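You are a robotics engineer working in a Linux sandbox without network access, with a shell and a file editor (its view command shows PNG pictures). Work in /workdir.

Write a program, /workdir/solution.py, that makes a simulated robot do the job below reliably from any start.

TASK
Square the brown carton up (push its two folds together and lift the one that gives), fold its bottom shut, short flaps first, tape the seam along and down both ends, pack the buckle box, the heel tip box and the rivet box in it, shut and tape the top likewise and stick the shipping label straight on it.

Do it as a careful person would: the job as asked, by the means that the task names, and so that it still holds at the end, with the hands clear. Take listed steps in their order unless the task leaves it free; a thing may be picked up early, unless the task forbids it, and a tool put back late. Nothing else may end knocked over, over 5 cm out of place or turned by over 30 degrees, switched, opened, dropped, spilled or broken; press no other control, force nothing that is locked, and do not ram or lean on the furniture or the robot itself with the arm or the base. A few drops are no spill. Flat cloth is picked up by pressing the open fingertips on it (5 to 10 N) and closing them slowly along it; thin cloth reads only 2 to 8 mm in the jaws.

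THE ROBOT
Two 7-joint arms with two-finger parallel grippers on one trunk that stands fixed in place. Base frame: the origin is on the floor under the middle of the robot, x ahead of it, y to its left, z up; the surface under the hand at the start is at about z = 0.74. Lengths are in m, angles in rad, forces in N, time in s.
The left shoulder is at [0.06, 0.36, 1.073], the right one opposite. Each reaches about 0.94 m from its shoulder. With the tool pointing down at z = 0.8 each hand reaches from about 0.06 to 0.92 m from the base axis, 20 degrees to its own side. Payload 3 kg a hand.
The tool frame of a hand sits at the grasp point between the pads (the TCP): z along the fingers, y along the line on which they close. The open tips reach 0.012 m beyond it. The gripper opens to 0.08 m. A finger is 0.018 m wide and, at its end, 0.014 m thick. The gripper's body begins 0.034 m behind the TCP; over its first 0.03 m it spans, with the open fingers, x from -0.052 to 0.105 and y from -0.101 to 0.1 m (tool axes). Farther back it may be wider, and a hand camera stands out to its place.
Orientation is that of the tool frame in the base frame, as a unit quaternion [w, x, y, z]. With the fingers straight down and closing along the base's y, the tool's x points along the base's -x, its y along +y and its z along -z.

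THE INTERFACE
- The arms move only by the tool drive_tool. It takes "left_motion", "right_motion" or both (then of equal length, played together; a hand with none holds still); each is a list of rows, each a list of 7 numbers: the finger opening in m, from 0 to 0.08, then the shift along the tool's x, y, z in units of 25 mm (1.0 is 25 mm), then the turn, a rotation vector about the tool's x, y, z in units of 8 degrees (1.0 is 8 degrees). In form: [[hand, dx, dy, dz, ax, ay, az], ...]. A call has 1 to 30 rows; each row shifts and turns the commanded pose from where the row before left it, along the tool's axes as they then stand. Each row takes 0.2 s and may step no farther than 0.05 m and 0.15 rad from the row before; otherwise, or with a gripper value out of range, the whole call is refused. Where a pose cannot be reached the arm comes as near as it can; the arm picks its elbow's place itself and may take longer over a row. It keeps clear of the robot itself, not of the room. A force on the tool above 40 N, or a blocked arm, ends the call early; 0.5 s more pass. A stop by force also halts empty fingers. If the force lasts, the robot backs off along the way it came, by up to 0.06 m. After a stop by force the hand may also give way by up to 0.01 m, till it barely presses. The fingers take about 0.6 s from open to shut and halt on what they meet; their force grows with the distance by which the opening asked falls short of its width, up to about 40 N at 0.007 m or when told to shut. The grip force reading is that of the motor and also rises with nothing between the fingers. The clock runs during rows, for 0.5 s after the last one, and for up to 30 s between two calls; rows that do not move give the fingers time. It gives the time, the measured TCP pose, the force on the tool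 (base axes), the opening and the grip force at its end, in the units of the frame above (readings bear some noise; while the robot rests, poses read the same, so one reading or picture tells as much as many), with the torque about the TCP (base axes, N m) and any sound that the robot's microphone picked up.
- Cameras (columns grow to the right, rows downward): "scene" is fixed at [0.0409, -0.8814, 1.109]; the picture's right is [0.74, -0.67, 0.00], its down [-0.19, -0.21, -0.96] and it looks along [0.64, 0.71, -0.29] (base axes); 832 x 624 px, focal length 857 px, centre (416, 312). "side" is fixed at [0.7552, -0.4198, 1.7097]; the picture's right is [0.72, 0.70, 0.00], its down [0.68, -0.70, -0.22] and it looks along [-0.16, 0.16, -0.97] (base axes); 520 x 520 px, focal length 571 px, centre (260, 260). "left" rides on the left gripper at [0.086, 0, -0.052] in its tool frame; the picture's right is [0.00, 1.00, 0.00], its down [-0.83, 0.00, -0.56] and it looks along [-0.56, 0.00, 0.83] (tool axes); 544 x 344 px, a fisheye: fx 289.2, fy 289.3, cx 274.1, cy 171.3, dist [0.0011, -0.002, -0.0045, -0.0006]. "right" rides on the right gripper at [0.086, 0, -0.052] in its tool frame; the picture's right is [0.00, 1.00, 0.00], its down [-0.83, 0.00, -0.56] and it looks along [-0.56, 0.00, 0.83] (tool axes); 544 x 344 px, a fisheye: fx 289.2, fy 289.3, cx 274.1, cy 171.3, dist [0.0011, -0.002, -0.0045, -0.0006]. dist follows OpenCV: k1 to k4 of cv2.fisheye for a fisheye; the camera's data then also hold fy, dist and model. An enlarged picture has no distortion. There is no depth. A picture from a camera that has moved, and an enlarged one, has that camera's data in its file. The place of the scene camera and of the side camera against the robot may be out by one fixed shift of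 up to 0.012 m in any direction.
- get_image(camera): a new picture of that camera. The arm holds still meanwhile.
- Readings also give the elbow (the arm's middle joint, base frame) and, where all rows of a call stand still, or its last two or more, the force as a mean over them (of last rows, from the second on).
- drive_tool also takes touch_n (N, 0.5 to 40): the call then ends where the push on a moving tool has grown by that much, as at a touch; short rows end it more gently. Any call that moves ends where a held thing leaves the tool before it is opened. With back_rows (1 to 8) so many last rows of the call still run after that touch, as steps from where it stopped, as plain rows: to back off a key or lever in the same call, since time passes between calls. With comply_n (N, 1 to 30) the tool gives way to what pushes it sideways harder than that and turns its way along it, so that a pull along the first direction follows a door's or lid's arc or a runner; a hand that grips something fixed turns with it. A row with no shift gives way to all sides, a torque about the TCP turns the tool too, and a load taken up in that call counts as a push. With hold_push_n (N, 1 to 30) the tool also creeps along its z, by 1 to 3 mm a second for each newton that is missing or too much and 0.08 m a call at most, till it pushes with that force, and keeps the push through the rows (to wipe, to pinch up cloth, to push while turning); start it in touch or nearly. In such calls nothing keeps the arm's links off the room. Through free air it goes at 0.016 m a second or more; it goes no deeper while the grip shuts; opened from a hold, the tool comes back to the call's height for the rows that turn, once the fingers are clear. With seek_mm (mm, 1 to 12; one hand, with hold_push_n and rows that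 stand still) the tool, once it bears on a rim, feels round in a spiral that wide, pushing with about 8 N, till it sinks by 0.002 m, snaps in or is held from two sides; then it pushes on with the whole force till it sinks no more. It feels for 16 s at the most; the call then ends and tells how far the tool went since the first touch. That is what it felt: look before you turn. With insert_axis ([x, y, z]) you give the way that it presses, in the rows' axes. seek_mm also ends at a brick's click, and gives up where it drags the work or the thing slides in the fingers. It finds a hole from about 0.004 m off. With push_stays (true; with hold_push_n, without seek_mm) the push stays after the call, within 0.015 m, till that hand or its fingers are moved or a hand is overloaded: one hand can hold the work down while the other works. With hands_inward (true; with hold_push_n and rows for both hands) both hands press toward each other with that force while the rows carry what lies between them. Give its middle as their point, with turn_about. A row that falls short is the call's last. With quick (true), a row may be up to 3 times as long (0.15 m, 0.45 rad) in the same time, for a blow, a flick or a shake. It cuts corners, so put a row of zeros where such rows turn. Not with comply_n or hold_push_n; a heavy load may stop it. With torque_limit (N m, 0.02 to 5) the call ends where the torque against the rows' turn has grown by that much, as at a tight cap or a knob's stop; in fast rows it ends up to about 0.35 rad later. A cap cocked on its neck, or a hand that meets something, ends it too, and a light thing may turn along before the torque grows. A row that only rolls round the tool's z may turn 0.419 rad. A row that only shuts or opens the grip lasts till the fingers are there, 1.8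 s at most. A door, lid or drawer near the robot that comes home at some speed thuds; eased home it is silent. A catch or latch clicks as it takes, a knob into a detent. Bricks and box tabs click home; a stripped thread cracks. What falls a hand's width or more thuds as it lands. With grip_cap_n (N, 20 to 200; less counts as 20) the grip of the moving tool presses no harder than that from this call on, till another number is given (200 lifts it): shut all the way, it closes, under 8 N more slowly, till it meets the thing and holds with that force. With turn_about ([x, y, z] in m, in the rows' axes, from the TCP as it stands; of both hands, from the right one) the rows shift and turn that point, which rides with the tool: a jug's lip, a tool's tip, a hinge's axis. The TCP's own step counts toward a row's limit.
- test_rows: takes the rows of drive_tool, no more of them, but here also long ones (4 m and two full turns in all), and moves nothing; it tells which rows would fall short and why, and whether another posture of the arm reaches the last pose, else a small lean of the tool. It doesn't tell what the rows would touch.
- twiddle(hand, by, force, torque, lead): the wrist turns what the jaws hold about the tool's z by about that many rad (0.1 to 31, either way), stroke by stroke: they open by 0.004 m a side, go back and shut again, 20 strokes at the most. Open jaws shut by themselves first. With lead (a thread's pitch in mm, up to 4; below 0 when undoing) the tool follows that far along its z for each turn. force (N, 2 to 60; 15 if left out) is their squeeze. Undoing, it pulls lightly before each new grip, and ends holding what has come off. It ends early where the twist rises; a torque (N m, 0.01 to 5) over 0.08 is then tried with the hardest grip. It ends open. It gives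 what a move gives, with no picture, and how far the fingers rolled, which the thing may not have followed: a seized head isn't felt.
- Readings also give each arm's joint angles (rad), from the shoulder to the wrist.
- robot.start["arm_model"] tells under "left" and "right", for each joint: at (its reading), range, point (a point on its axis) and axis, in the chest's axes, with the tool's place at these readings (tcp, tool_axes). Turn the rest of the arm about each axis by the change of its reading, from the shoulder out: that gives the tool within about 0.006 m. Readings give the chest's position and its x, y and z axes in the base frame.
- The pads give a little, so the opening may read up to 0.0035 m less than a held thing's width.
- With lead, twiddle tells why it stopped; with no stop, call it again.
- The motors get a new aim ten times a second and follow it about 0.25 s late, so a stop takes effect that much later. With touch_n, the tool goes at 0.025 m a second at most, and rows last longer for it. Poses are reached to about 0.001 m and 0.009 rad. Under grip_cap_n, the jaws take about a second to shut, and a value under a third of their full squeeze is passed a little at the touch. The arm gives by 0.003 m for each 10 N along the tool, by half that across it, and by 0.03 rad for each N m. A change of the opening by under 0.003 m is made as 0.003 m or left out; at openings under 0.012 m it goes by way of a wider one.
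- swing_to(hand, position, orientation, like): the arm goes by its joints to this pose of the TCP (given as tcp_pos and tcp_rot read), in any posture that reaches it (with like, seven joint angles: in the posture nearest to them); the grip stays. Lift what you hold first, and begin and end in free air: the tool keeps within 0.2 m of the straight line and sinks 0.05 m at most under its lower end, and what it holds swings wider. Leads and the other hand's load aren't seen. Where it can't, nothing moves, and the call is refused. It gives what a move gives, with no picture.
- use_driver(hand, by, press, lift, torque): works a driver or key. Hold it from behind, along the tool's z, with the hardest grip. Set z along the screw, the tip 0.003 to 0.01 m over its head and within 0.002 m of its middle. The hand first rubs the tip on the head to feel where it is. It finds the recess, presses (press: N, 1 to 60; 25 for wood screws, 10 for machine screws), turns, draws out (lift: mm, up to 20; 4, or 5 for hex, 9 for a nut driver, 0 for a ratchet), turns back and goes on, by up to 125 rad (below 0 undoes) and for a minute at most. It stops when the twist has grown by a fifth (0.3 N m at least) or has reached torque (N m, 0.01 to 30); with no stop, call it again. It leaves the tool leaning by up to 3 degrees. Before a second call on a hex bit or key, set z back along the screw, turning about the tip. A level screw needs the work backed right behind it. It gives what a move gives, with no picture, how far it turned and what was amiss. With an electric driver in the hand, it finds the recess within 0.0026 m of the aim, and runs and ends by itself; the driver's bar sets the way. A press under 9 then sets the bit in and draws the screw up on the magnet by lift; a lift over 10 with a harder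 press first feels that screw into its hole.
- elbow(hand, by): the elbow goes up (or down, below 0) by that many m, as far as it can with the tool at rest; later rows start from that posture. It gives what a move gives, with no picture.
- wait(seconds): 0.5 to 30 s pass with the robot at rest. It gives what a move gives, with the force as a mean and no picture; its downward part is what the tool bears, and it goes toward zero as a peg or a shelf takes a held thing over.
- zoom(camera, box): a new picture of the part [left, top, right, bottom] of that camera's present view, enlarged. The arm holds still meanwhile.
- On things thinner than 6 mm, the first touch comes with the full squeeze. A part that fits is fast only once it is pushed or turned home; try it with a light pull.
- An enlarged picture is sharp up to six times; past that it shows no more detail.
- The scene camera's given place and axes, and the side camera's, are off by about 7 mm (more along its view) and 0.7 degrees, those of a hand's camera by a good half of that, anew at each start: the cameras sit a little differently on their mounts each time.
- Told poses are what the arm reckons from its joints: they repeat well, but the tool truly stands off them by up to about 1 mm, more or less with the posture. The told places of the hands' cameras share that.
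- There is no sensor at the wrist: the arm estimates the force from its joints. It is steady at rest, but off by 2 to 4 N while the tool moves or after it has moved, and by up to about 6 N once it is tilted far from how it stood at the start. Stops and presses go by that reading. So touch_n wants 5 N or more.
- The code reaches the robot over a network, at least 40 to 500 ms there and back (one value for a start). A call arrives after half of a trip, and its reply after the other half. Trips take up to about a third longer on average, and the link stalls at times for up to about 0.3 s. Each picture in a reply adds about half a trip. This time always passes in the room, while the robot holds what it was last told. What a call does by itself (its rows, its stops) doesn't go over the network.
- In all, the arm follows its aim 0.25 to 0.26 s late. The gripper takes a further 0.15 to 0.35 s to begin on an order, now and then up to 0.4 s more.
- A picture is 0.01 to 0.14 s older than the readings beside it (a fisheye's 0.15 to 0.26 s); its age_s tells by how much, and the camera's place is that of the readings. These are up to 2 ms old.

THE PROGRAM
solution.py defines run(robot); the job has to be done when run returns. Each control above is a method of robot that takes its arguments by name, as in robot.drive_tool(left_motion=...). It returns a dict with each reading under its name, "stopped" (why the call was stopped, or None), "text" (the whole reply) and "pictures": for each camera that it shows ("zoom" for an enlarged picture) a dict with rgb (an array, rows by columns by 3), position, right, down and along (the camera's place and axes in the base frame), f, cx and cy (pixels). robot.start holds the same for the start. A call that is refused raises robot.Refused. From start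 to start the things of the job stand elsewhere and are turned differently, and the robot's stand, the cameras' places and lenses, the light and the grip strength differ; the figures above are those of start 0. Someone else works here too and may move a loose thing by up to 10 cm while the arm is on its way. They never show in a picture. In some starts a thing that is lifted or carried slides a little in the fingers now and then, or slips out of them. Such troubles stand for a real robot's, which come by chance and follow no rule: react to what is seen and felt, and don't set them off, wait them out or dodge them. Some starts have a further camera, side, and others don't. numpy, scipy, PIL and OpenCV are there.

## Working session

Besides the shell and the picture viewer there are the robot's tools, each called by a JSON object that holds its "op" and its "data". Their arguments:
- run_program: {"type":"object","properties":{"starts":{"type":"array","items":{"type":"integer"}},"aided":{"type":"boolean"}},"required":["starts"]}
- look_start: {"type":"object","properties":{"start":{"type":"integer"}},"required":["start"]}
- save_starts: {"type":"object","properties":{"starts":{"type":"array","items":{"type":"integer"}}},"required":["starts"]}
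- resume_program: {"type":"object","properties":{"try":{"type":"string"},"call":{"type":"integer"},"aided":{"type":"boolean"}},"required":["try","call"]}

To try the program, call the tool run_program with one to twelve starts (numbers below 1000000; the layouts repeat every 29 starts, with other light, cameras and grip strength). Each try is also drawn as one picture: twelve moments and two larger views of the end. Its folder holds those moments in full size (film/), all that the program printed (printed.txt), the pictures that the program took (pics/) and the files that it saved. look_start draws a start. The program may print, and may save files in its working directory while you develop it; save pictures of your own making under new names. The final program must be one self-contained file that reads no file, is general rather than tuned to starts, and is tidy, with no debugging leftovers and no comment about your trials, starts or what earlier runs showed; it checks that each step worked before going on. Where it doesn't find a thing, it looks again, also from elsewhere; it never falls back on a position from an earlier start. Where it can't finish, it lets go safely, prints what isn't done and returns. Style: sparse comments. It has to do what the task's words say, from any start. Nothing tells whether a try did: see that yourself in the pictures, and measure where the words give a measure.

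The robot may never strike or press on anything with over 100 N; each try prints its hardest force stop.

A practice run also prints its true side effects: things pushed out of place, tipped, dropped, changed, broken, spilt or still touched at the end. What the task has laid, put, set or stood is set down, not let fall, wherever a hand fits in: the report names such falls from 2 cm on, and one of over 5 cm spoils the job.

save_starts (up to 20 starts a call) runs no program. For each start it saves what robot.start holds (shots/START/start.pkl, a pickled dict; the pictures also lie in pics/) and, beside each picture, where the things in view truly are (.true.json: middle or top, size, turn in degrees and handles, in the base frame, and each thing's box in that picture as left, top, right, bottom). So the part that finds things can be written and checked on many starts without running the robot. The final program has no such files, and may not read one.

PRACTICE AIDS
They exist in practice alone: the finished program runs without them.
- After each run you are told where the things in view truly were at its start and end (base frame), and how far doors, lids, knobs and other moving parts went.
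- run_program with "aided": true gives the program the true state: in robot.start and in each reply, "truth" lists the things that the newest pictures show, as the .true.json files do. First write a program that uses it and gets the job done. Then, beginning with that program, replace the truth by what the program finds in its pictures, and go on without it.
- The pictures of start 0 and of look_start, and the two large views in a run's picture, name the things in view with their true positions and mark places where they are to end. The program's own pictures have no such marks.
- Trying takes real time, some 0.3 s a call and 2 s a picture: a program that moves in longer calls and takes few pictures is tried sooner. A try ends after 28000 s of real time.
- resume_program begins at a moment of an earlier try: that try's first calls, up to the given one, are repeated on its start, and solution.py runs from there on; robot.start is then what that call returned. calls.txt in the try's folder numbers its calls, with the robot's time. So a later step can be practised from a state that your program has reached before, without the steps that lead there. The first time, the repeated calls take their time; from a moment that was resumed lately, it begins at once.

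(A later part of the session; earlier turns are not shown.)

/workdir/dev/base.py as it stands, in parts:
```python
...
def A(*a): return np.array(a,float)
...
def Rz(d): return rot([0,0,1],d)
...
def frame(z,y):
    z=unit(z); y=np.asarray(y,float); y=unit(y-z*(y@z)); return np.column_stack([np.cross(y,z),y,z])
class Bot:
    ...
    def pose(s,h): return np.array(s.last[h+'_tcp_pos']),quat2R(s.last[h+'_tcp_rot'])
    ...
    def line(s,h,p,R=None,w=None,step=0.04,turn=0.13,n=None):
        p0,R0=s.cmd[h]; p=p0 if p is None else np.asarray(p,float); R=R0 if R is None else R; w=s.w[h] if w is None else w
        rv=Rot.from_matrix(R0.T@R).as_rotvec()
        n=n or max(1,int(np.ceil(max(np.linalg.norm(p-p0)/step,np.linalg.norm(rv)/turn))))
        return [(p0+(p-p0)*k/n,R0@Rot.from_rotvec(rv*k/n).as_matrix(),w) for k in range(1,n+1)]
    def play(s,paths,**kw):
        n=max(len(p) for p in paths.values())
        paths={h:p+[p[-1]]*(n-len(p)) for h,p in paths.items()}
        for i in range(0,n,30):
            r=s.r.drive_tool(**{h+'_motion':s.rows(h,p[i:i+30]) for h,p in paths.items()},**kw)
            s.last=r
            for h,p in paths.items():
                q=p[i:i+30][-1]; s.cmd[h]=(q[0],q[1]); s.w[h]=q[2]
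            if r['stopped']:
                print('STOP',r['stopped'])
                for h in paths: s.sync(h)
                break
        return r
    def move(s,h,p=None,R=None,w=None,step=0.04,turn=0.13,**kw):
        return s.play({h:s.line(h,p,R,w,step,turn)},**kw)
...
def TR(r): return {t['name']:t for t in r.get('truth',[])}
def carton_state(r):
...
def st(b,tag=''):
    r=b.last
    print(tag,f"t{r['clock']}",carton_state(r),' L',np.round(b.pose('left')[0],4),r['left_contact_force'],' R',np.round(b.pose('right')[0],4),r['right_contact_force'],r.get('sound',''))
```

View /workdir/v/m.png

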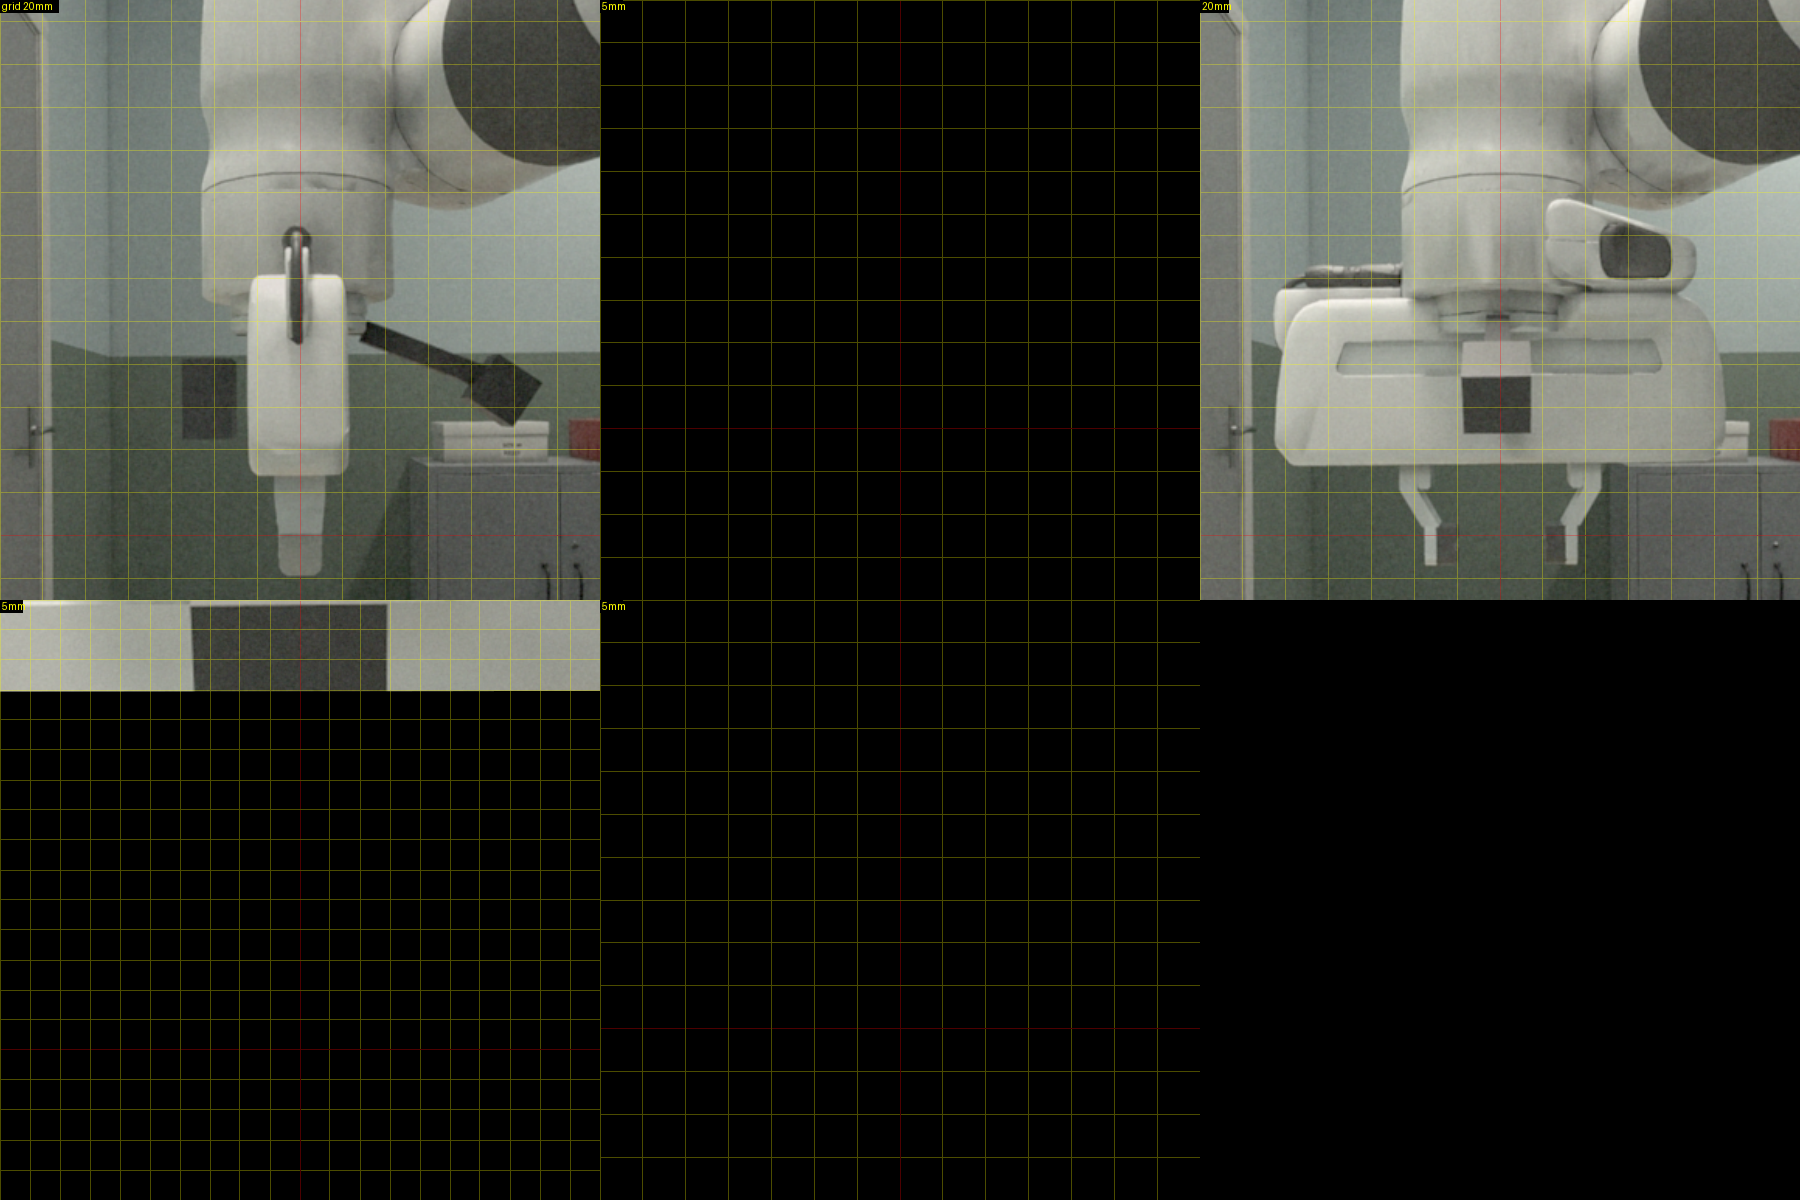

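```bash
cd /workdir
cat > dev/e1.py <<'E'
def run(robot):
    b=Bot(robot)
    T=TR(robot.start); c=T['brown carton']; O=A(*c['centre'][:2],0.74); C=Rz(c['yaw'])
    W=lambda x,y,z:O+C@A(x,y,z)
    ex,ey,ez=C.T
    RL=frame(-ez,ey); RR=frame(-ez,-ey)
    b.play({'left':b.line('left',W(-0.12,0,0.2),RL,0.04,n=20),'right':b.line('right',W(0.275,0,0.2),RR,0.04,n=20)})
    b.play({'left':b.line('left',W(-0.12,0,0.0128),n=8),'right':b.line('right',W(0.275,0,0.0135),n=8)}); st(b)
    b.move('right',W(0.24,0,0.0135),touch_n=7); st(b,'push')
    p=C.T@(b.pose('right')[0]-O); print(p)
    pl=C.T@(b.pose('left')[0]-O); print(pl)
    for d in (1,2,3):
        b.move('right',W(p[0]-d*0.001,0,p[2])); st(b,d)
    for ang in (2,4,8,12,20,30,45):
        t=np.radians(ang)
        b.move('right',W(p[0]-0.15*(1-np.cos(t))-0.003-0.004*np.sin(t),0,p[2]+0.15*np.sin(t)),step=0.006); st(b,ang)
    robot.get_image(camera='scene')
E
cat dev/base.py dev/e1.py > solution.py; sed -i "s/print('STOP',r\['stopped'\])/print('STOP',r['stopped'][:90])/" dev/base.py
```

```text
(no output)
```

{"op": "run_program", "data": {"starts": [0], "aided": true}}

```text
start 0: the program ran to its end; ended at 22 s after 14 calls; force stops 1, the hardest at 42 N; side effects: ct carton right is still touched; ct carton left is still touched; picture: runs/007_start0/film.png
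truly, at the start (base frame, m): brown carton middle [0.55, -0.288, 0.742], turned -98.0 degrees; buckle box middle [0.436, 0.031, 0.766], turned 101.0 degrees; brown carton inside top [0.509, -0.282, 0.818], turned -98.0 degrees; heel tip box middle [0.522, 0.048, 0.767], turned 101.0 degrees; rivet box middle [0.604, 0.064, 0.764], turned 101.0 degrees; shipping label middle [0.722, -0.034, 0.815], turned -91.0 degrees; brown carton front bottom flap middle [0.465, -0.275, 0.742], turned to 0.0 degrees (shut 90.0, open 0.0); brown carton left bottom flap middle [0.473, -0.246, 0.748], turned to 0.0 degrees (shut 90.0, open 0.0); brown carton back bottom flap middle [0.444, -0.424, 0.751], turned to 0.0 degrees (shut 90.0, open 0.0); brown carton right bottom flap middle [0.443, -0.454, 0.744], turned to -0.0 degrees (shut 90.0, open 0.0); brown carton left wall middle [0.555, -0.258, 0.748], turned to 2.0 degrees (shut 90.0, open 0.0); brown carton back wall middle [0.529, -0.436, 0.751], turned to 178.0 degrees (shut 90.0, open 0.0); brown carton right wall middle [0.525, -0.466, 0.744], turned to 2.0 degrees (shut 90.0, open 0.0); order board middle [0.521, 0.038, 0.744], turned 11.0 degrees; brown carton left top flap middle [0.636, -0.269, 0.748], turned to 0.0 degrees (shut 90.0, open 0.0); brown carton front top flap middle [0.636, -0.3, 0.742], turned to 0.0 degrees (shut 90.0, open 0.0)
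truly, at the end (base frame, m): brown carton middle [0.557, -0.262, 0.772], turned -98.0 degrees; buckle box middle [0.436, 0.031, 0.766], turned 101.0 degrees; brown carton inside top [0.519, -0.233, 0.846], turned -98.0 degrees; heel tip box middle [0.522, 0.048, 0.767], turned 101.0 degrees; rivet box middle [0.604, 0.064, 0.764], turned 101.0 degrees; shipping label middle [0.722, -0.034, 0.815], turned -91.0 degrees; brown carton left wall middle [0.562, -0.231, 0.77], turned to 2.0 degrees (shut 90.0, open 0.0); brown carton right wall middle [0.532, -0.431, 0.828], turned to 2.0 degrees (shut 90.0, open 0.0); brown carton left top flap middle [0.643, -0.243, 0.77], turned to 0.0 degrees (shut 90.0, open 0.0); brown carton back wall middle [0.537, -0.401, 0.825], turned to 178.0 degrees (shut 90.0, open 0.0); brown carton left bottom flap middle [0.48, -0.219, 0.77], turned to 0.0 degrees (shut 90.0, open 0.0); brown carton right bottom flap middle [0.451, -0.419, 0.828], turned to -0.0 degrees (shut 90.0, open 0.0); brown carton right top flap middle [0.614, -0.443, 0.828], turned to -0.0 degrees (shut 90.0, open 0.0); brown carton front top flap middle [0.643, -0.274, 0.772], turned to 0.0 degrees (shut 90.0, open 0.0); brown carton front bottom flap middle [0.472, -0.249, 0.772], turned to 0.0 degrees (shut 90.0, open 0.0); brown carton back bottom flap middle [0.451, -0.388, 0.825], turned to 0.0 degrees (shut 90.0, open 0.0)
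truly, parts that move: brown carton front bottom flap turns from 90 (shut) to 0 (open) degrees: 0 at the start, 0 to 0 on the way, 0 at the end; brown carton left bottom flap turns from 90 (shut) to 0 (open) degrees: 0 at the start, 0 to 0 on the way, 0 at the end; brown carton back bottom flap turns from 90 (shut) to 0 (open) degrees: 0 at the start, 0 to 0 on the way, 0 at the end; brown carton right bottom flap turns from 90 (shut) to 0 (open) degrees: -0 at the start, -0 to -0 on the way, -0 at the end; brown carton left wall turns from 90 (shut) to 0 (open) degrees: 2 at the start, 2 to 2 on the way, 2 at the end; brown carton back wall turns from 90 (shut) to 0 (open) degrees: 178 at the start, 178 to 178 on the way, 178 at the end; brown carton right wall turns from 90 (shut) to 0 (open) degrees: 2 at the start, 2 to 2 on the way, 2 at the end; brown carton left top flap turns from 90 (shut) to 0 (open) degrees: 0 at the start, 0 to 0 on the way, 0 at the end
.7535] [-1.4, -0.2, 1.3] 
STOP stopped in row 1 (right hand): the force on the tool changed by as much as was asked; the commanded pose now lies on the row's line, as far along as the tool got
push t9.0 C[0.553, -0.28, 0.742] yaw-98.0 tilt0 rw2 bw178 lw2 | B: l0 r-0 f0 b0 | T: l0 r-0 b0   L [ 0.5675 -0.1673  0.7528] [0.7, 0.0, -1.5]  R [ 0.5134 -0.5412  0.7538] [0.0, -1.5, 0.0] 
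[ 0.2558 -0.001   0.0138]
[-0.122   0.0005  0.0128]
1 t9.9 C[0.553, -0.28, 0.742] yaw-98.0 tilt0 rw2 bw178 lw2 | B: l0 r-0 f0 b0 | T: l0 r-0 b0   L [ 0.5675 -0.1668  0.7527] [0.9, 1.2, -2.0]  R [ 0.5143 -0.5408  0.753 ] [-0.6, -1.5, -0.5] 
2 t10.8 C[0.552, -0.279, 0.742] yaw-98.0 tilt0 rw2 bw178 lw2 | B: l0 r-0 f0 b0 | T: l0 r-0 b0   L [ 0.5671 -0.1668  0.7525] [1.1, 2.7, -1.9]  R [ 0.5143 -0.5406  0.7532] [-1.2, -3.2, -0.1] 
3 t11.8 C[0.553, -0.279, 0.742] yaw-98.0 tilt0 rw2 bw178 lw2 | B: l0 r-0 f0 b0 | T: l0 r-0 b0   L [ 0.5676 -0.1662  0.7524] [1.2, 4.0, -1.7]  R [ 0.5149 -0.5399  0.7533] [-1.2, -4.6, 0.4] 
2 t12.7 C[0.553, -0.279, 0.743] yaw-98.0 tilt1 rw2 bw178 lw2 | B: l0 r-0 f0 b0 | T: l0 r-0 b0   L [ 0.5676 -0.1663  0.7524] [1.3, 3.7, -1.9]  R [ 0.5145 -0.5399  0.7576] [-0.1, -4.5, -0.8] 
4 t13.7 C[0.553, -0.279, 0.745] yaw-98.0 tilt2 rw2 bw178 lw2 | B: l0 r-0 f0 b0 | T: l0 r-0 b0   L [ 0.5677 -0.166   0.7525] [1.4, 4.4, -1.9]  R [ 0.5147 -0.5392  0.7633] [0.0, -4.9, 0.2] 
8 t14.8 C[0.553, -0.278, 0.748] yaw-98.0 tilt3 rw2 bw178 lw2 | B: l0 r-0 f0 | T: l0 r-0 f0 b0   L [ 0.5679 -0.1658  0.7524] [1.3, 5.0, -1.2]  R [ 0.5154 -0.5388  0.774 ] [-0.7, -4.8, -1.1] 
12 t16.0 C[0.553, -0.277, 0.751] yaw-98.0 tilt5 rw2 bw178 lw2 | B: l0 r-0 f0 | T: l0 r-0 f0 b0   L [ 0.5683 -0.1648  0.7523] [1.6, 7.0, -1.0]  R [ 0.5149 -0.5369  0.7843] [-2.3, -7.4, -0.7] 
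20 t17.5 C[0.554, -0.275, 0.757] yaw-98.0 tilt8 rw2 bw178 lw2 | B: l0 r-0 f0 | T: l0 r-0 f0 b0   L [ 0.5691 -0.1633  0.7522] [2.3, 11.3, -0.2]  R [ 0.5164 -0.5328  0.8053] [-3.1, -12.6, 0.6] 
30 t19.3 C[0.555, -0.27, 0.764] yaw-98.0 tilt12 rw2 bw178 lw2 | B: l0 r-0 f0 | T: l0 r-0 f0 b0   L [ 0.5711 -0.1596  0.752 ] [3.1, 19.0, 1.5]  R [ 0.5171 -0.5245  0.8296] [-2.8, -21.2, 4.3] 
STOP stopped in row 7 (right hand): the force on the tool passed its limit at 42 N (the readings are from after the stop); the commanded pose is now the measured one
45 t21.5 C[0.557, -0.262, 0.772] yaw-98.0 tilt17 rw2 bw178 lw2 | B: l0 r-0 f0 | T: l0 r-0 f0 b0   L [ 0.5739 -0.1528  0.7529] [-0.7, 4.4, 2.1]  R [ 0.5205 -0.5108  0.8605] [-0.4, -3.0, 0.5]
```

```bash
cd /workdir; cat > dev/e1.py <<'E'
def run(robot):
    b=Bot(robot)
    T=TR(robot.start); c=T['brown carton']; O=A(*c['centre'][:2],0.74); C=Rz(c['yaw'])
    W=lambda x,y,z:O+C@A(x,y,z)
    ex,ey,ez=C.T
    a=np.radians(12)
    zz=-ez*np.cos(a)+ex*np.sin(a)
    RL=frame(zz,ey); RR=frame(zz,-ey)
    b.play({'left':b.line('left',W(-0.122,0,0.2),RL,0.04,n=20),'right':b.line('right',W(0.275,0,0.2),RR,0.04,n=20)})
    b.play({'left':b.line('left',W(-0.122,0,0.018),n=8),'right':b.line('right',W(0.275,0,0.0155),n=8)}); st(b)
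    b.move('left',W(-0.122,0,0.0),touch_n=5); st(b)
    b.move('left',b.cmd['left'][0]-[0,0,0.0015]); st(b)
    b.move('right',W(0.24,0,0.0155),touch_n=7); st(b,'push')
    p=C.T@(b.pose('right')[0]-O); print(p)
    pl=C.T@(b.pose('left')[0]-O); print(pl)
    for d,z in ((3,0),(6,0),(9,1),(12,2),(12,5),(15,8),(15,15),(15,25)):
        r=b.move('right',W(p[0]-d*0.001,0,p[2]+z*0.001),step=0.002); st(b,(d,z))
        if r['stopped']: break
    robot.zoom(camera='scene',box=[200,300,700,620])
E
cat dev/base.py dev/e1.py > solution.py
```

```text
(no output)
```

{"op": "run_program", "data": {"starts": [0], "aided": true}}

```text
start 0: the program ran to its end; ended at 22 s after 14 calls; force stops 0; side effects: ct carton is still touched; ct carton back is still touched; ct carton left is still touched; picture: runs/008_start0/film.png
truly, at the start (base frame, m): brown carton middle [0.55, -0.288, 0.742], turned -98.0 degrees; buckle box middle [0.436, 0.031, 0.766], turned 101.0 degrees; brown carton inside top [0.509, -0.282, 0.818], turned -98.0 degrees; heel tip box middle [0.522, 0.048, 0.767], turned 101.0 degrees; rivet box middle [0.604, 0.064, 0.764], turned 101.0 degrees; shipping label middle [0.722, -0.034, 0.815], turned -91.0 degrees; brown carton front bottom flap middle [0.465, -0.275, 0.742], turned to 0.0 degrees (shut 90.0, open 0.0); brown carton left bottom flap middle [0.473, -0.246, 0.748], turned to 0.0 degrees (shut 90.0, open 0.0); brown carton back bottom flap middle [0.444, -0.424, 0.751], turned to 0.0 degrees (shut 90.0, open 0.0); brown carton right bottom flap middle [0.443, -0.454, 0.744], turned to -0.0 degrees (shut 90.0, open 0.0); brown carton left wall middle [0.555, -0.258, 0.748], turned to 2.0 degrees (shut 90.0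, open 0.0); brown carton back wall middle [0.529, -0.436, 0.751], turned to 178.0 degrees (shut 90.0, open 0.0); brown carton right wall middle [0.525, -0.466, 0.744], turned to 2.0 degrees (shut 90.0, open 0.0); order board middle [0.521, 0.038, 0.744], turned 11.0 degrees; brown carton left top flap middle [0.636, -0.269, 0.748], turned to 0.0 degrees (shut 90.0, open 0.0); brown carton front top flap middle [0.636, -0.3, 0.742], turned to 0.0 degrees (shut 90.0, open 0.0)
truly, at the end (base frame, m): brown carton middle [0.555, -0.274, 0.749], turned -99.0 degrees; buckle box middle [0.436, 0.031, 0.766], turned 101.0 degrees; brown carton inside top [0.514, -0.262, 0.825], turned -99.0 degrees; heel tip box middle [0.522, 0.048, 0.767], turned 101.0 degrees; rivet box middle [0.604, 0.064, 0.764], turned 101.0 degrees; shipping label middle [0.722, -0.034, 0.815], turned -91.0 degrees; brown carton right wall middle [0.529, -0.451, 0.764], turned to 2.1 degrees (shut 90.0, open 0.0); brown carton left wall middle [0.56, -0.243, 0.753], turned to 2.1 degrees (shut 90.0, open 0.0); brown carton back wall middle [0.533, -0.421, 0.769], turned to 177.9 degrees (shut 90.0, open 0.0); brown carton right bottom flap middle [0.447, -0.439, 0.764], turned to -0.0 degrees (shut 90.0, open 0.0); brown carton left bottom flap middle [0.478, -0.231, 0.753], turned to 0.0 degrees (shut 90.0, open 0.0); brown carton right top flap middle [0.61, -0.463, 0.764], turned to -0.0 degrees (shut 90.0, open 0.0); brown carton left top flap middle [0.641, -0.256, 0.753], turned to 0.0 degrees (shut 90.0, open 0.0); brown carton back bottom flap middle [0.448, -0.408, 0.769], turned to 0.0 degrees (shut 90.0, open 0.0); brown carton back top flap middle [0.619, -0.434, 0.769], turned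 to 0.0 degrees (shut 90.0, open 0.0); brown carton front bottom flap middle [0.47, -0.261, 0.749], turned to 0.0 degrees (shut 90.0, open 0.0)
truly, parts that move: brown carton front bottom flap turns from 90 (shut) to 0 (open) degrees: 0 at the start, 0 to 0 on the way, 0 at the end; brown carton left bottom flap turns from 90 (shut) to 0 (open) degrees: 0 at the start, 0 to 0 on the way, 0 at the end; brown carton back bottom flap turns from 90 (shut) to 0 (open) degrees: 0 at the start, 0 to 0 on the way, 0 at the end; brown carton right bottom flap turns from 90 (shut) to 0 (open) degrees: -0 at the start, -0 to -0 on the way, -0 at the end; brown carton left wall turns from 90 (shut) to 0 (open) degrees: 2 at the start, 2 to 2.1 on the way, 2.1 at the end; brown carton back wall turns from 90 (shut) to 0 (open) degrees: 178 at the start, 177.9 to 178 on the way, 177.9 at the end; brown carton right wall turns from 90 (shut) to 0 (open) degrees: 2 at the start, 2 to 2.1 on the way, 2.1 at the end; brown carton left top flap turns from 90 (shut) to 0 (open) degrees: 0 at the start, 0 to 0 on the way, 0 at the end
| B: l0 r-0 f0 | T: l0 r-0 f0 b0   L [ 0.5666 -0.1685  0.7583] [-0.4, 0.8, -1.7]  R [ 0.5115 -0.5596  0.7552] [-0.5, 0.8, 0.1] 
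STOP stopped in row 1 (left hand): the force on the tool changed by as much as was asked; the c
 t8.4 C[0.55, -0.288, 0.742] yaw-98.0 tilt0 rw2 bw178 lw2 | B: l0 r-0 f0 | T: l0 r-0 f0 b0   L [ 0.5663 -0.1677  0.7536] [0.9, 1.0, -0.2]  R [ 0.5112 -0.5597  0.7551] [-0.3, 0.4, 0.2] 
 t9.4 C[0.55, -0.288, 0.742] yaw-98.0 tilt0 rw2 bw178 lw2 | B: l0 r-0 f0 | T: l0 r-0 f0 b0   L [ 0.5664 -0.1678  0.7536] [0.6, 0.8, 1.1]  R [ 0.5112 -0.5597  0.7551] [-0.2, 0.5, 0.3] 
STOP stopped in row 1 (right hand): the force on the tool changed by as much as was asked; the 
push t11.3 C[0.552, -0.282, 0.742] yaw-98.0 tilt0 rw2 bw178 lw2 | B: l0 r-0 f0 b0 | T: l0 r-0 b0   L [ 0.5672 -0.1668  0.7536] [0.3, 2.3, -0.9]  R [ 0.5133 -0.542   0.7555] [0.0, -0.7, 0.3] 
[ 0.2566 -0.001   0.0155]
[-0.1224  0.0002  0.0136]
(3, 0) t12.5 C[0.553, -0.28, 0.742] yaw-98.0 tilt0 rw2 bw178 lw2 | B: l0 r-0 f0 b0 | T: l0 r-0 b0   L [ 0.5679 -0.1654  0.7534] [1.0, 3.3, -1.5]  R [ 0.5146 -0.5401  0.7555] [-0.4, -3.5, 0.7] 
(6, 0) t13.6 C[0.553, -0.278, 0.742] yaw-98.0 tilt0 rw2 bw178 lw2 | B: l0 r-0 f0 b0 | T: l0 r-0 b0   L [ 0.5685 -0.164   0.7538] [1.1, 6.5, -0.9]  R [ 0.5149 -0.5383  0.7555] [-0.3, -7.3, 1.2] 
(9, 1) t14.8 C[0.554, -0.277, 0.742] yaw-98.0 tilt0 rw2 bw178 lw2 | B: l0 r-0 f0 b0 | T: l0 r-0 b0   L [ 0.5691 -0.1625  0.7537] [1.0, 10.3, 0.0]  R [ 0.5151 -0.5369  0.7557] [-1.4, -10.6, -0.2] 
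(12, 2) t15.9 C[0.555, -0.275, 0.742] yaw-98.0 tilt0 rw2 bw178 lw2 | B: l0 r-0 f0 b0 | T: l0 r-0 b0   L [ 0.5701 -0.1613  0.7538] [2.0, 12.8, 0.2]  R [ 0.5155 -0.535   0.7572] [-1.8, -13.3, -0.7] 
(12, 5) t17.0 C[0.555, -0.275, 0.743] yaw-98.0 tilt1 rw2 bw178 lw2 | B: l0 r-0 f0 b0 | T: l0 r-0 b0   L [ 0.5702 -0.161   0.7538] [2.0, 13.6, 1.1]  R [ 0.5153 -0.5347  0.7598] [-1.4, -13.0, -0.5] 
(15, 8) t18.4 C[0.555, -0.274, 0.744] yaw-99.0 tilt1 rw2 bw178 lw2 | B: l0 r-0 f0 b0 | T: l0 r-0 b0   L [ 0.5707 -0.1594  0.7536] [2.1, 16.2, 0.8]  R [ 0.5154 -0.5331  0.7629] [-1.9, -16.7, -0.2] 
(15, 15) t19.9 C[0.555, -0.274, 0.746] yaw-99.0 tilt2 rw2 bw178 lw2 | B: l0 r-0 f0 b0 | T: l0 r-0 b0   L [ 0.5708 -0.1594  0.7536] [2.4, 16.0, 1.2]  R [ 0.5154 -0.5328  0.7701] [-1.2, -14.3, 0.2] 
(15, 25) t21.9 C[0.555, -0.273, 0.749] yaw-99.0 tilt4 rw2 bw178 lw2 | B: l0 r-0 f0 b0 | T: l0 r-0 b0   L [ 0.5708 -0.1594  0.7536] [2.8, 15.7, 0.5]  R [ 0.5159 -0.5319  0.7804] [-1.2, -14.5, 1.0]
```

```bash
cd /workdir; cat runs/008_start0/calls.txt | tail -4; cat > dev/e1.py <<'E'
def run(robot):
    b=Bot(robot)
    C=Rz(-98); ex,ey,ez=C.T
    for k in range(10):
        r=b.move('right',b.cmd['right'][0]-ex*0.0025,step=0.002); st(b,k); print(r['left_ft_torque'],r['right_ft_torque'])
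        if r['stopped']: break
    robot.zoom(camera='scene',box=[200,300,700,620])
E
cat dev/base.py dev/e1.py > solution.py
```

```text
11 18.4 s drive_tool
12 19.9 s drive_tool
13 21.9 s drive_tool
14 22.1 s zoom
```

{"op": "resume_program", "data": {"try": "008_start0", "call": 13, "aided": true}}

```text
start 0: the program ran to its end; ended at 28 s after 6 calls; force stops 1, the hardest at 40 N; side effects: none; picture: runs/009_start0/film.png
truly, at the start (base frame, m): brown carton middle [0.55, -0.288, 0.742], turned -98.0 degrees; buckle box middle [0.436, 0.031, 0.766], turned 101.0 degrees; brown carton inside top [0.509, -0.282, 0.818], turned -98.0 degrees; heel tip box middle [0.522, 0.048, 0.767], turned 101.0 degrees; rivet box middle [0.604, 0.064, 0.764], turned 101.0 degrees; shipping label middle [0.722, -0.034, 0.815], turned -91.0 degrees; brown carton front bottom flap middle [0.465, -0.275, 0.742], turned to 0.0 degrees (shut 90.0, open 0.0); brown carton left bottom flap middle [0.473, -0.246, 0.748], turned to 0.0 degrees (shut 90.0, open 0.0); brown carton back bottom flap middle [0.444, -0.424, 0.751], turned to 0.0 degrees (shut 90.0, open 0.0); brown carton right bottom flap middle [0.443, -0.454, 0.744], turned to -0.0 degrees (shut 90.0, open 0.0); brown carton left wall middle [0.555, -0.258, 0.748], turned to 2.0 degrees (shut 90.0, open 0.0); brown carton back wall middle [0.529, -0.436, 0.751], turned to 178.0 degrees (shut 90.0, open 0.0); brown carton right wall middle [0.525, -0.466, 0.744], turned to 2.0 degrees (shut 90.0, open 0.0); order board middle [0.521, 0.038, 0.744], turned 11.0 degrees; brown carton left top flap middle [0.636, -0.269, 0.748], turned to 0.0 degrees (shut 90.0, open 0.0); brown carton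 front top flap middle [0.636, -0.3, 0.742], turned to 0.0 degrees (shut 90.0, open 0.0)
truly, at the end (base frame, m): brown carton middle [0.557, -0.27, 0.742], turned -98.0 degrees; buckle box middle [0.436, 0.031, 0.766], turned 101.0 degrees; brown carton inside top [0.515, -0.264, 0.818], turned -98.0 degrees; heel tip box middle [0.522, 0.048, 0.767], turned 101.0 degrees; rivet box middle [0.604, 0.064, 0.764], turned 101.0 degrees; shipping label middle [0.722, -0.034, 0.815], turned -91.0 degrees; brown carton left wall middle [0.561, -0.24, 0.748], turned to 2.0 degrees (shut 90.0, open 0.0); brown carton right wall middle [0.53, -0.448, 0.744], turned to 2.0 degrees (shut 90.0, open 0.0); brown carton back wall middle [0.535, -0.418, 0.751], turned to 178.0 degrees (shut 90.0, open 0.0); brown carton left bottom flap middle [0.48, -0.228, 0.748], turned to 0.0 degrees (shut 90.0, open 0.0); brown carton right bottom flap middle [0.449, -0.436, 0.744], turned to -0.1 degrees (shut 90.0, open 0.0); brown carton left top flap middle [0.643, -0.252, 0.748], turned to 0.0 degrees (shut 90.0, open 0.0); brown carton right top flap middle [0.612, -0.46, 0.744], turned to -0.1 degrees (shut 90.0, open 0.0); brown carton back bottom flap middle [0.449, -0.406, 0.751], turned to 0.1 degrees (shut 90.0, open 0.0); brown carton back top flap middle [0.62, -0.431, 0.751], turned to 0.1 degrees (shut 90.0, open 0.0); brown carton front bottom flap middle [0.471, -0.257, 0.742], turned to 0.0 degrees (shut 90.0, open 0.0)
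truly, parts that move: brown carton front bottom flap turns from 90 (shut) to 0 (open) degrees: 0 at the start, 0 to 0 on the way, 0 at the end; brown carton left bottom flap turns from 90 (shut) to 0 (open) degrees: 0 at the start, 0 to 0 on the way, 0 at the end; brown carton back bottom flap turns from 90 (shut) to 0 (open) degrees: 0 at the start, 0 to 0.1 on the way, 0.1 at the end; brown carton right bottom flap turns from 90 (shut) to 0 (open) degrees: -0 at the start, -0.1 to -0 on the way, -0.1 at the end; brown carton left wall turns from 90 (shut) to 0 (open) degrees: 2 at the start, 2 to 2.1 on the way, 2 at the end; brown carton back wall turns from 90 (shut) to 0 (open) degrees: 178 at the start, 177.9 to 178 on the way, 178 at the end; brown carton right wall turns from 90 (shut) to 0 (open) degrees: 2 at the start, 2 to 2.1 on the way, 2 at the end; brown carton left top flap turns from 90 (shut) to 0 (open) degrees: 0 at the start, 0 to 0 on the way, 0 at the end
0 t23.0 C[0.555, -0.273, 0.749] yaw-98.0 tilt4 rw2 bw178 lw2 | B: l0 r-0 f0 b0 | T: l0 r-0 b0   L [ 0.5707 -0.1593  0.7537] [2.6, 16.7, 1.2]  R [ 0.516  -0.5316  0.7808] [-1.4, -19.4, 1.5] 
[0.0, 0.18, -0.31] [-0.18, 0.22, 0.22]
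1 t24.1 C[0.556, -0.272, 0.749] yaw-99.0 tilt4 rw2 bw178 lw2 | B: l0 r-0 f0 b0 | T: l0 r-0 b0   L [ 0.5712 -0.158   0.7538] [1.7, 20.1, 2.8]  R [ 0.5157 -0.5304  0.7806] [-2.3, -22.9, 1.4] 
[-0.03, 0.04, -0.42] [-0.22, 0.04, 0.32]
2 t25.3 C[0.556, -0.271, 0.749] yaw-99.0 tilt4 rw2 bw178 lw2 | B: l0 r-0 f0 b0 | T: l0 r-0 b0   L [ 0.5716 -0.1571  0.7538] [2.1, 22.0, 2.6]  R [ 0.5161 -0.5292  0.7804] [-3.8, -25.3, 1.8] 
[0.02, 0.09, -0.39] [-0.22, -0.13, 0.42]
3 t26.4 C[0.556, -0.27, 0.749] yaw-99.0 tilt4 rw2 bw178 lw2 | B: l0 r-0 f0 b0 | T: l0 r-0 b0   L [ 0.5722 -0.1559  0.7536] [2.0, 25.0, 3.5]  R [ 0.516  -0.5278  0.7807] [-4.1, -29.1, 2.0] 
[0.01, 0.04, -0.5] [-0.2, -0.06, 0.27]
STOP stopped in row 2 (right hand): the force on the tool passed its limit at 40 N (the reading
4 t27.7 C[0.557, -0.27, 0.742] yaw-98.0 tilt0 rw2 bw178 lw2 | B: l0 r-0 f0 b0 | T: l0 r-0 b0   L [ 0.572  -0.1556  0.7537] [0.1, -0.6, 0.0]  R [ 0.5175 -0.5252  0.7815] [-0.8, -0.6, 0.1] 
[0.0, 0.17, -0.11] [-0.13, -0.07, 0.16]
```

```bash
cd /workdir; sed -i "s/\['now'\]:.0f} \"\$/['now']:.1f} \"/" dev/base.py; grep -n "now" dev/base.py; cat > dev/e1.py <<'E'
def run(robot):
    b=Bot(robot)
    c=TR(robot.start)['brown carton']; O=A(*c['centre'][:2],0.74); C=Rz(c['yaw'])
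    W=lambda x,y,z:O+C@A(x,y,z)
    ex,ey,ez=C.T
    def hand(side,a):
        a=np.radians(a); return frame(-ez*np.cos(a)-side*ex*np.sin(a),-side*ey)
    def tcp(R,e): return e-R@A(-0.009,0,0.012)
    first=True
    for aL,hL,aR,hR in ((5,0.003,15,0.0085),(5,0.002,15,0.007),(8,0.0045,15,0.010),(0,0.0005,0,0.001),(-10,0.0005,-10,0.001)):
        RL,RR=hand(-1,aL),hand(1,aR)
        if first: b.play({'left':b.line('left',W(-0.122,0,0.2),RL,0.04,n=20),'right':b.line('right',W(0.275,0,0.2),RR,0.04,n=20)})
        first=False
        b.play({'left':b.line('left',tcp(RL,W(-0.11,0,0.02)),RL,n=8),'right':b.line('right',tcp(RR,W(0.265,0,0.02)),RR,n=8)})
        b.play({'left':b.line('left',tcp(RL,W(-0.11,0,hL)),RL,n=2),'right':b.line('right',tcp(RR,W(0.265,0,hR)),RR,n=2)})
        for h,R,e in(('left',RL,W(-0.11,0,hL)),('right',RR,W(0.265,0,hR))):
            err=tcp(R,e)-b.pose(h)[0]; b.cmd[h]=(b.pose(h)[0],R)
        b.play({'left':b.line('left',tcp(RL,W(-0.11,0,hL)),RL,n=1),'right':b.line('right',tcp(RR,W(0.265,0,hR)),RR,n=1)})
        print('cfg',aL,hL,aR,hR)
        b.move('right',tcp(RR,W(0.23,0,hR)),touch_n=6)
        pl,pr=b.cmd['left'][0],b.cmd['right'][0]
        for d,z in ((14,1),(24,4),(26,10)):
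            r=b.play({'left':b.line('left',pl+ex*d*0.0005,n=4),'right':b.line('right',pr-ex*d*0.0005+ez*z*0.001,n=4)}); st(b,(d,z))
            if r['stopped']: break
        if TR(r)['brown carton right wall']['now']>3: break
        b.play({'left':b.line('left',pl,n=4),'right':b.line('right',pr,n=4)})
        b.play({'left':b.line('left',pl-ex*0.005+ez*0.01,n=1),'right':b.line('right',pr+ex*0.005+ez*0.01,n=1)})
        c=TR(b.last)['brown carton']; O=A(*c['centre'][:2],0.74); C=Rz(c['yaw']); ex,ey,ez=C.T
    robot.zoom(camera='scene',box=[200,300,700,620])
E
cat dev/base.py dev/e1.py > solution.py
```

```text
63:        if 'brown carton '+n in T: s+=f"{n[0]}w{T['brown carton '+n]['now']:.1f} "
68:            if k in T: s+=f"{n[0]}{T[k]['now']:.1f} "
```

{"op": "run_program", "data": {"starts": [0], "aided": true}}

```text
start 0: the program ran to its end; ended at 16 s after 9 calls; force stops 0; side effects: ct carton is still touched; ct carton right is still touched; ct carton back is still touched; ct carton left is still touched; picture: runs/010_start0/film.png
truly, at the start (base frame, m): brown carton middle [0.55, -0.288, 0.742], turned -98.0 degrees; buckle box middle [0.436, 0.031, 0.766], turned 101.0 degrees; brown carton inside top [0.509, -0.282, 0.818], turned -98.0 degrees; heel tip box middle [0.522, 0.048, 0.767], turned 101.0 degrees; rivet box middle [0.604, 0.064, 0.764], turned 101.0 degrees; shipping label middle [0.722, -0.034, 0.815], turned -91.0 degrees; brown carton front bottom flap middle [0.465, -0.275, 0.742], turned to 0.0 degrees (shut 90.0, open 0.0); brown carton left bottom flap middle [0.473, -0.246, 0.748], turned to 0.0 degrees (shut 90.0, open 0.0); brown carton back bottom flap middle [0.444, -0.424, 0.751], turned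 to 0.0 degrees (shut 90.0, open 0.0); brown carton right bottom flap middle [0.443, -0.454, 0.744], turned to -0.0 degrees (shut 90.0, open 0.0); brown carton left wall middle [0.555, -0.258, 0.748], turned to 2.0 degrees (shut 90.0, open 0.0); brown carton back wall middle [0.529, -0.436, 0.751], turned to 178.0 degrees (shut 90.0, open 0.0); brown carton right wall middle [0.525, -0.466, 0.744], turned to 2.0 degrees (shut 90.0, open 0.0); order board middle [0.521, 0.038, 0.744], turned 11.0 degrees; brown carton left top flap middle [0.636, -0.269, 0.748], turned to 0.0 degrees (shut 90.0, open 0.0); brown carton front top flap middle [0.636, -0.3, 0.742], turned to 0.0 degrees (shut 90.0, open 0.0)
truly, at the end (base frame, m): brown carton middle [0.554, -0.282, 0.742], turned -98.0 degrees; buckle box middle [0.436, 0.031, 0.766], turned 101.0 degrees; brown carton inside top [0.513, -0.275, 0.818], turned -98.0 degrees; heel tip box middle [0.522, 0.048, 0.767], turned 101.0 degrees; rivet box middle [0.604, 0.064, 0.764], turned 101.0 degrees; shipping label middle [0.722, -0.034, 0.815], turned -91.0 degrees; brown carton left wall middle [0.559, -0.251, 0.755], turned to 7.0 degrees (shut 90.0, open 0.0); brown carton right wall middle [0.528, -0.46, 0.751], turned to 7.0 degrees (shut 90.0, open 0.0); brown carton back wall middle [0.533, -0.429, 0.764], turned to 173.1 degrees (shut 90.0, open 0.0); brown carton left top flap middle [0.64, -0.263, 0.755], turned to 0.0 degrees (shut 90.0, open 0.0); brown carton left bottom flap middle [0.477, -0.239, 0.755], turned to 0.0 degrees (shut 90.0, open 0.0); brown carton right bottom flap middle [0.447, -0.447, 0.751], turned to -0.0 degrees (shut 90.0, open 0.0); brown carton right top flap middle [0.61, -0.471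, 0.751], turned to -0.0 degrees (shut 90.0, open 0.0); brown carton front top flap middle [0.64, -0.294, 0.742], turned to 0.0 degrees (shut 90.0, open 0.0); brown carton front bottom flap middle [0.469, -0.269, 0.742], turned to 0.0 degrees (shut 90.0, open 0.0); brown carton back bottom flap middle [0.447, -0.416, 0.764], turned to 0.0 degrees (shut 90.0, open 0.0)
truly, parts that move: brown carton front bottom flap turns from 90 (shut) to 0 (open) degrees: 0 at the start, 0 to 0 on the way, 0 at the end; brown carton left bottom flap turns from 90 (shut) to 0 (open) degrees: 0 at the start, 0 to 0 on the way, 0 at the end; brown carton back bottom flap turns from 90 (shut) to 0 (open) degrees: 0 at the start, 0 to 0 on the way, 0 at the end; brown carton right bottom flap turns from 90 (shut) to 0 (open) degrees: -0 at the start, -0 to -0 on the way, -0 at the end; brown carton left wall turns from 90 (shut) to 0 (open) degrees: 2 at the start, 2 to 7 on the way, 7 at the end; brown carton back wall turns from 90 (shut) to 0 (open) degrees: 178 at the start, 173.1 to 178 on the way, 173.1 at the end; brown carton right wall turns from 90 (shut) to 0 (open) degrees: 2 at the start, 2 to 7 on the way, 7 at the end; brown carton left top flap turns from 90 (shut) to 0 (open) degrees: 0 at the start, 0 to 0 on the way, 0 at the end
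cfg 5 0.003 15 0.0085
STOP stopped in row 1 (right hand): the force on the tool changed by as much as was asked; the 
(14, 1) t12.7 C[0.553, -0.281, 0.742] yaw-98.0 tilt0 rw2.0 bw178.0 lw2.0 | B: l0.0 r-0.0 f0.0 b0.0 | T: l0.0 r-0.0 f0.0   L [ 0.5692 -0.1679  0.7533] [1.7, 13.8, 1.7]  R [ 0.5132 -0.5447  0.7595] [-2.6, -15.7, -0.1] 
(24, 4) t14.3 C[0.554, -0.281, 0.742] yaw-98.0 tilt0 rw4.2 bw175.8 lw4.2 | B: l0.0 r-0.0 f0.0 b0.0 | T: l0.0 r-0.0 f0.0   L [ 0.5704 -0.1684  0.7534] [1.8, 24.7, 4.2]  R [ 0.5134 -0.544   0.7633] [-4.2, -25.0, 1.2] 
(26, 10) t15.8 C[0.554, -0.281, 0.742] yaw-98.0 tilt0 rw6.9 bw173.1 lw6.9 | B: l0.0 r-0.0 f0.0 b0.0 | T: l0.0 r-0.0 f0.0   L [ 0.5705 -0.1684  0.7534] [1.6, 26.6, 5.1]  R [ 0.5141 -0.5436  0.7705] [-4.1, -24.1, 0.8]
```

```bash
cd /workdir; grep -v STOP $(ls -d runs/* | tail -1)/printed.txt | sed 's/| B.*  L/ L/'
```

```text
cfg 5 0.003 15 0.0085
(14, 1) t12.7 C[0.553, -0.281, 0.742] yaw-98.0 tilt0 rw2.0 bw178.0 lw2.0  L [ 0.5692 -0.1679  0.7533] [1.7, 13.8, 1.7]  R [ 0.5132 -0.5447  0.7595] [-2.6, -15.7, -0.1] 
(24, 4) t14.3 C[0.554, -0.281, 0.742] yaw-98.0 tilt0 rw4.2 bw175.8 lw4.2  L [ 0.5704 -0.1684  0.7534] [1.8, 24.7, 4.2]  R [ 0.5134 -0.544   0.7633] [-4.2, -25.0, 1.2] 
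(26, 10) t15.8 C[0.554, -0.281, 0.742] yaw-98.0 tilt0 rw6.9 bw173.1 lw6.9  L [ 0.5705 -0.1684  0.7534] [1.6, 26.6, 5.1]  R [ 0.5141 -0.5436  0.7705] [-4.1, -24.1, 0.8] 
```

```bash
cd /workdir
cat >> dev/base.py <<'E'
def st2(b,tag=''):
    r=b.last
    print(tag,carton_state(r),' FL',r['left_contact_force'],' FR',r['right_contact_force'],r.get('sound',''))
E
cat > dev/e1.py <<'E'
def run(robot):
    b=Bot(robot)
    c=TR(robot.start)['brown carton']; O=A(*c['centre'][:2],0.74); C=Rz(c['yaw'])
    W=lambda x,y,z:O+C@A(x,y,z)
    ex,ey,ez=C.T
    def hand(side,a):
        a=np.radians(a); return frame(-ez*np.cos(a)-side*ex*np.sin(a),-side*ey)
    def tcp(R,e): return e-R@A(-0.009,0,0.012)
    RL,RR=hand(-1,5),hand(1,15)
    b.cmd['left']=(b.cmd['left'][0]+ex*0.013,RL); b.cmd['right']=(b.cmd['right'][0]-ex*0.013,RR)
    for th,bias,aL in ((12,10,5),(20,7,5),(30,5,15),(45,4,25),(60,3,30),(75,3,30)):
        t=np.radians(th); RL=hand(-1,aL)
        pl=tcp(RL,W(-0.105+bias*0.001,0,0.001+0.018*np.sin(np.radians(aL))))
        pr=tcp(RR,W(0.105+0.15*np.cos(t)-bias*0.001,0,0.0035+0.15*np.sin(t)))
        b.play({'left':b.line('left',pl,RL,n=6),'right':b.line('right',pr,n=6)}); st2(b,th)
    robot.zoom(camera='scene',box=[200,150,700,620])
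    b.move('right',b.cmd['right'][0]+ex*0.01,step=0.003); st2(b,'back')
    b.move('right',b.cmd['right'][0]+ex*0.02+ez*0.01,step=0.005); st2(b,'back')
    b.move('right',b.cmd['right'][0]+ex*0.05+ez*0.03,step=0.01); st2(b,'back')
    b.last=robot.wait(seconds=5); st2(b,'wait')
    robot.get_image(camera='scene')
E
cat dev/base.py dev/e1.py > solution.py
```

```text
(no output)
```

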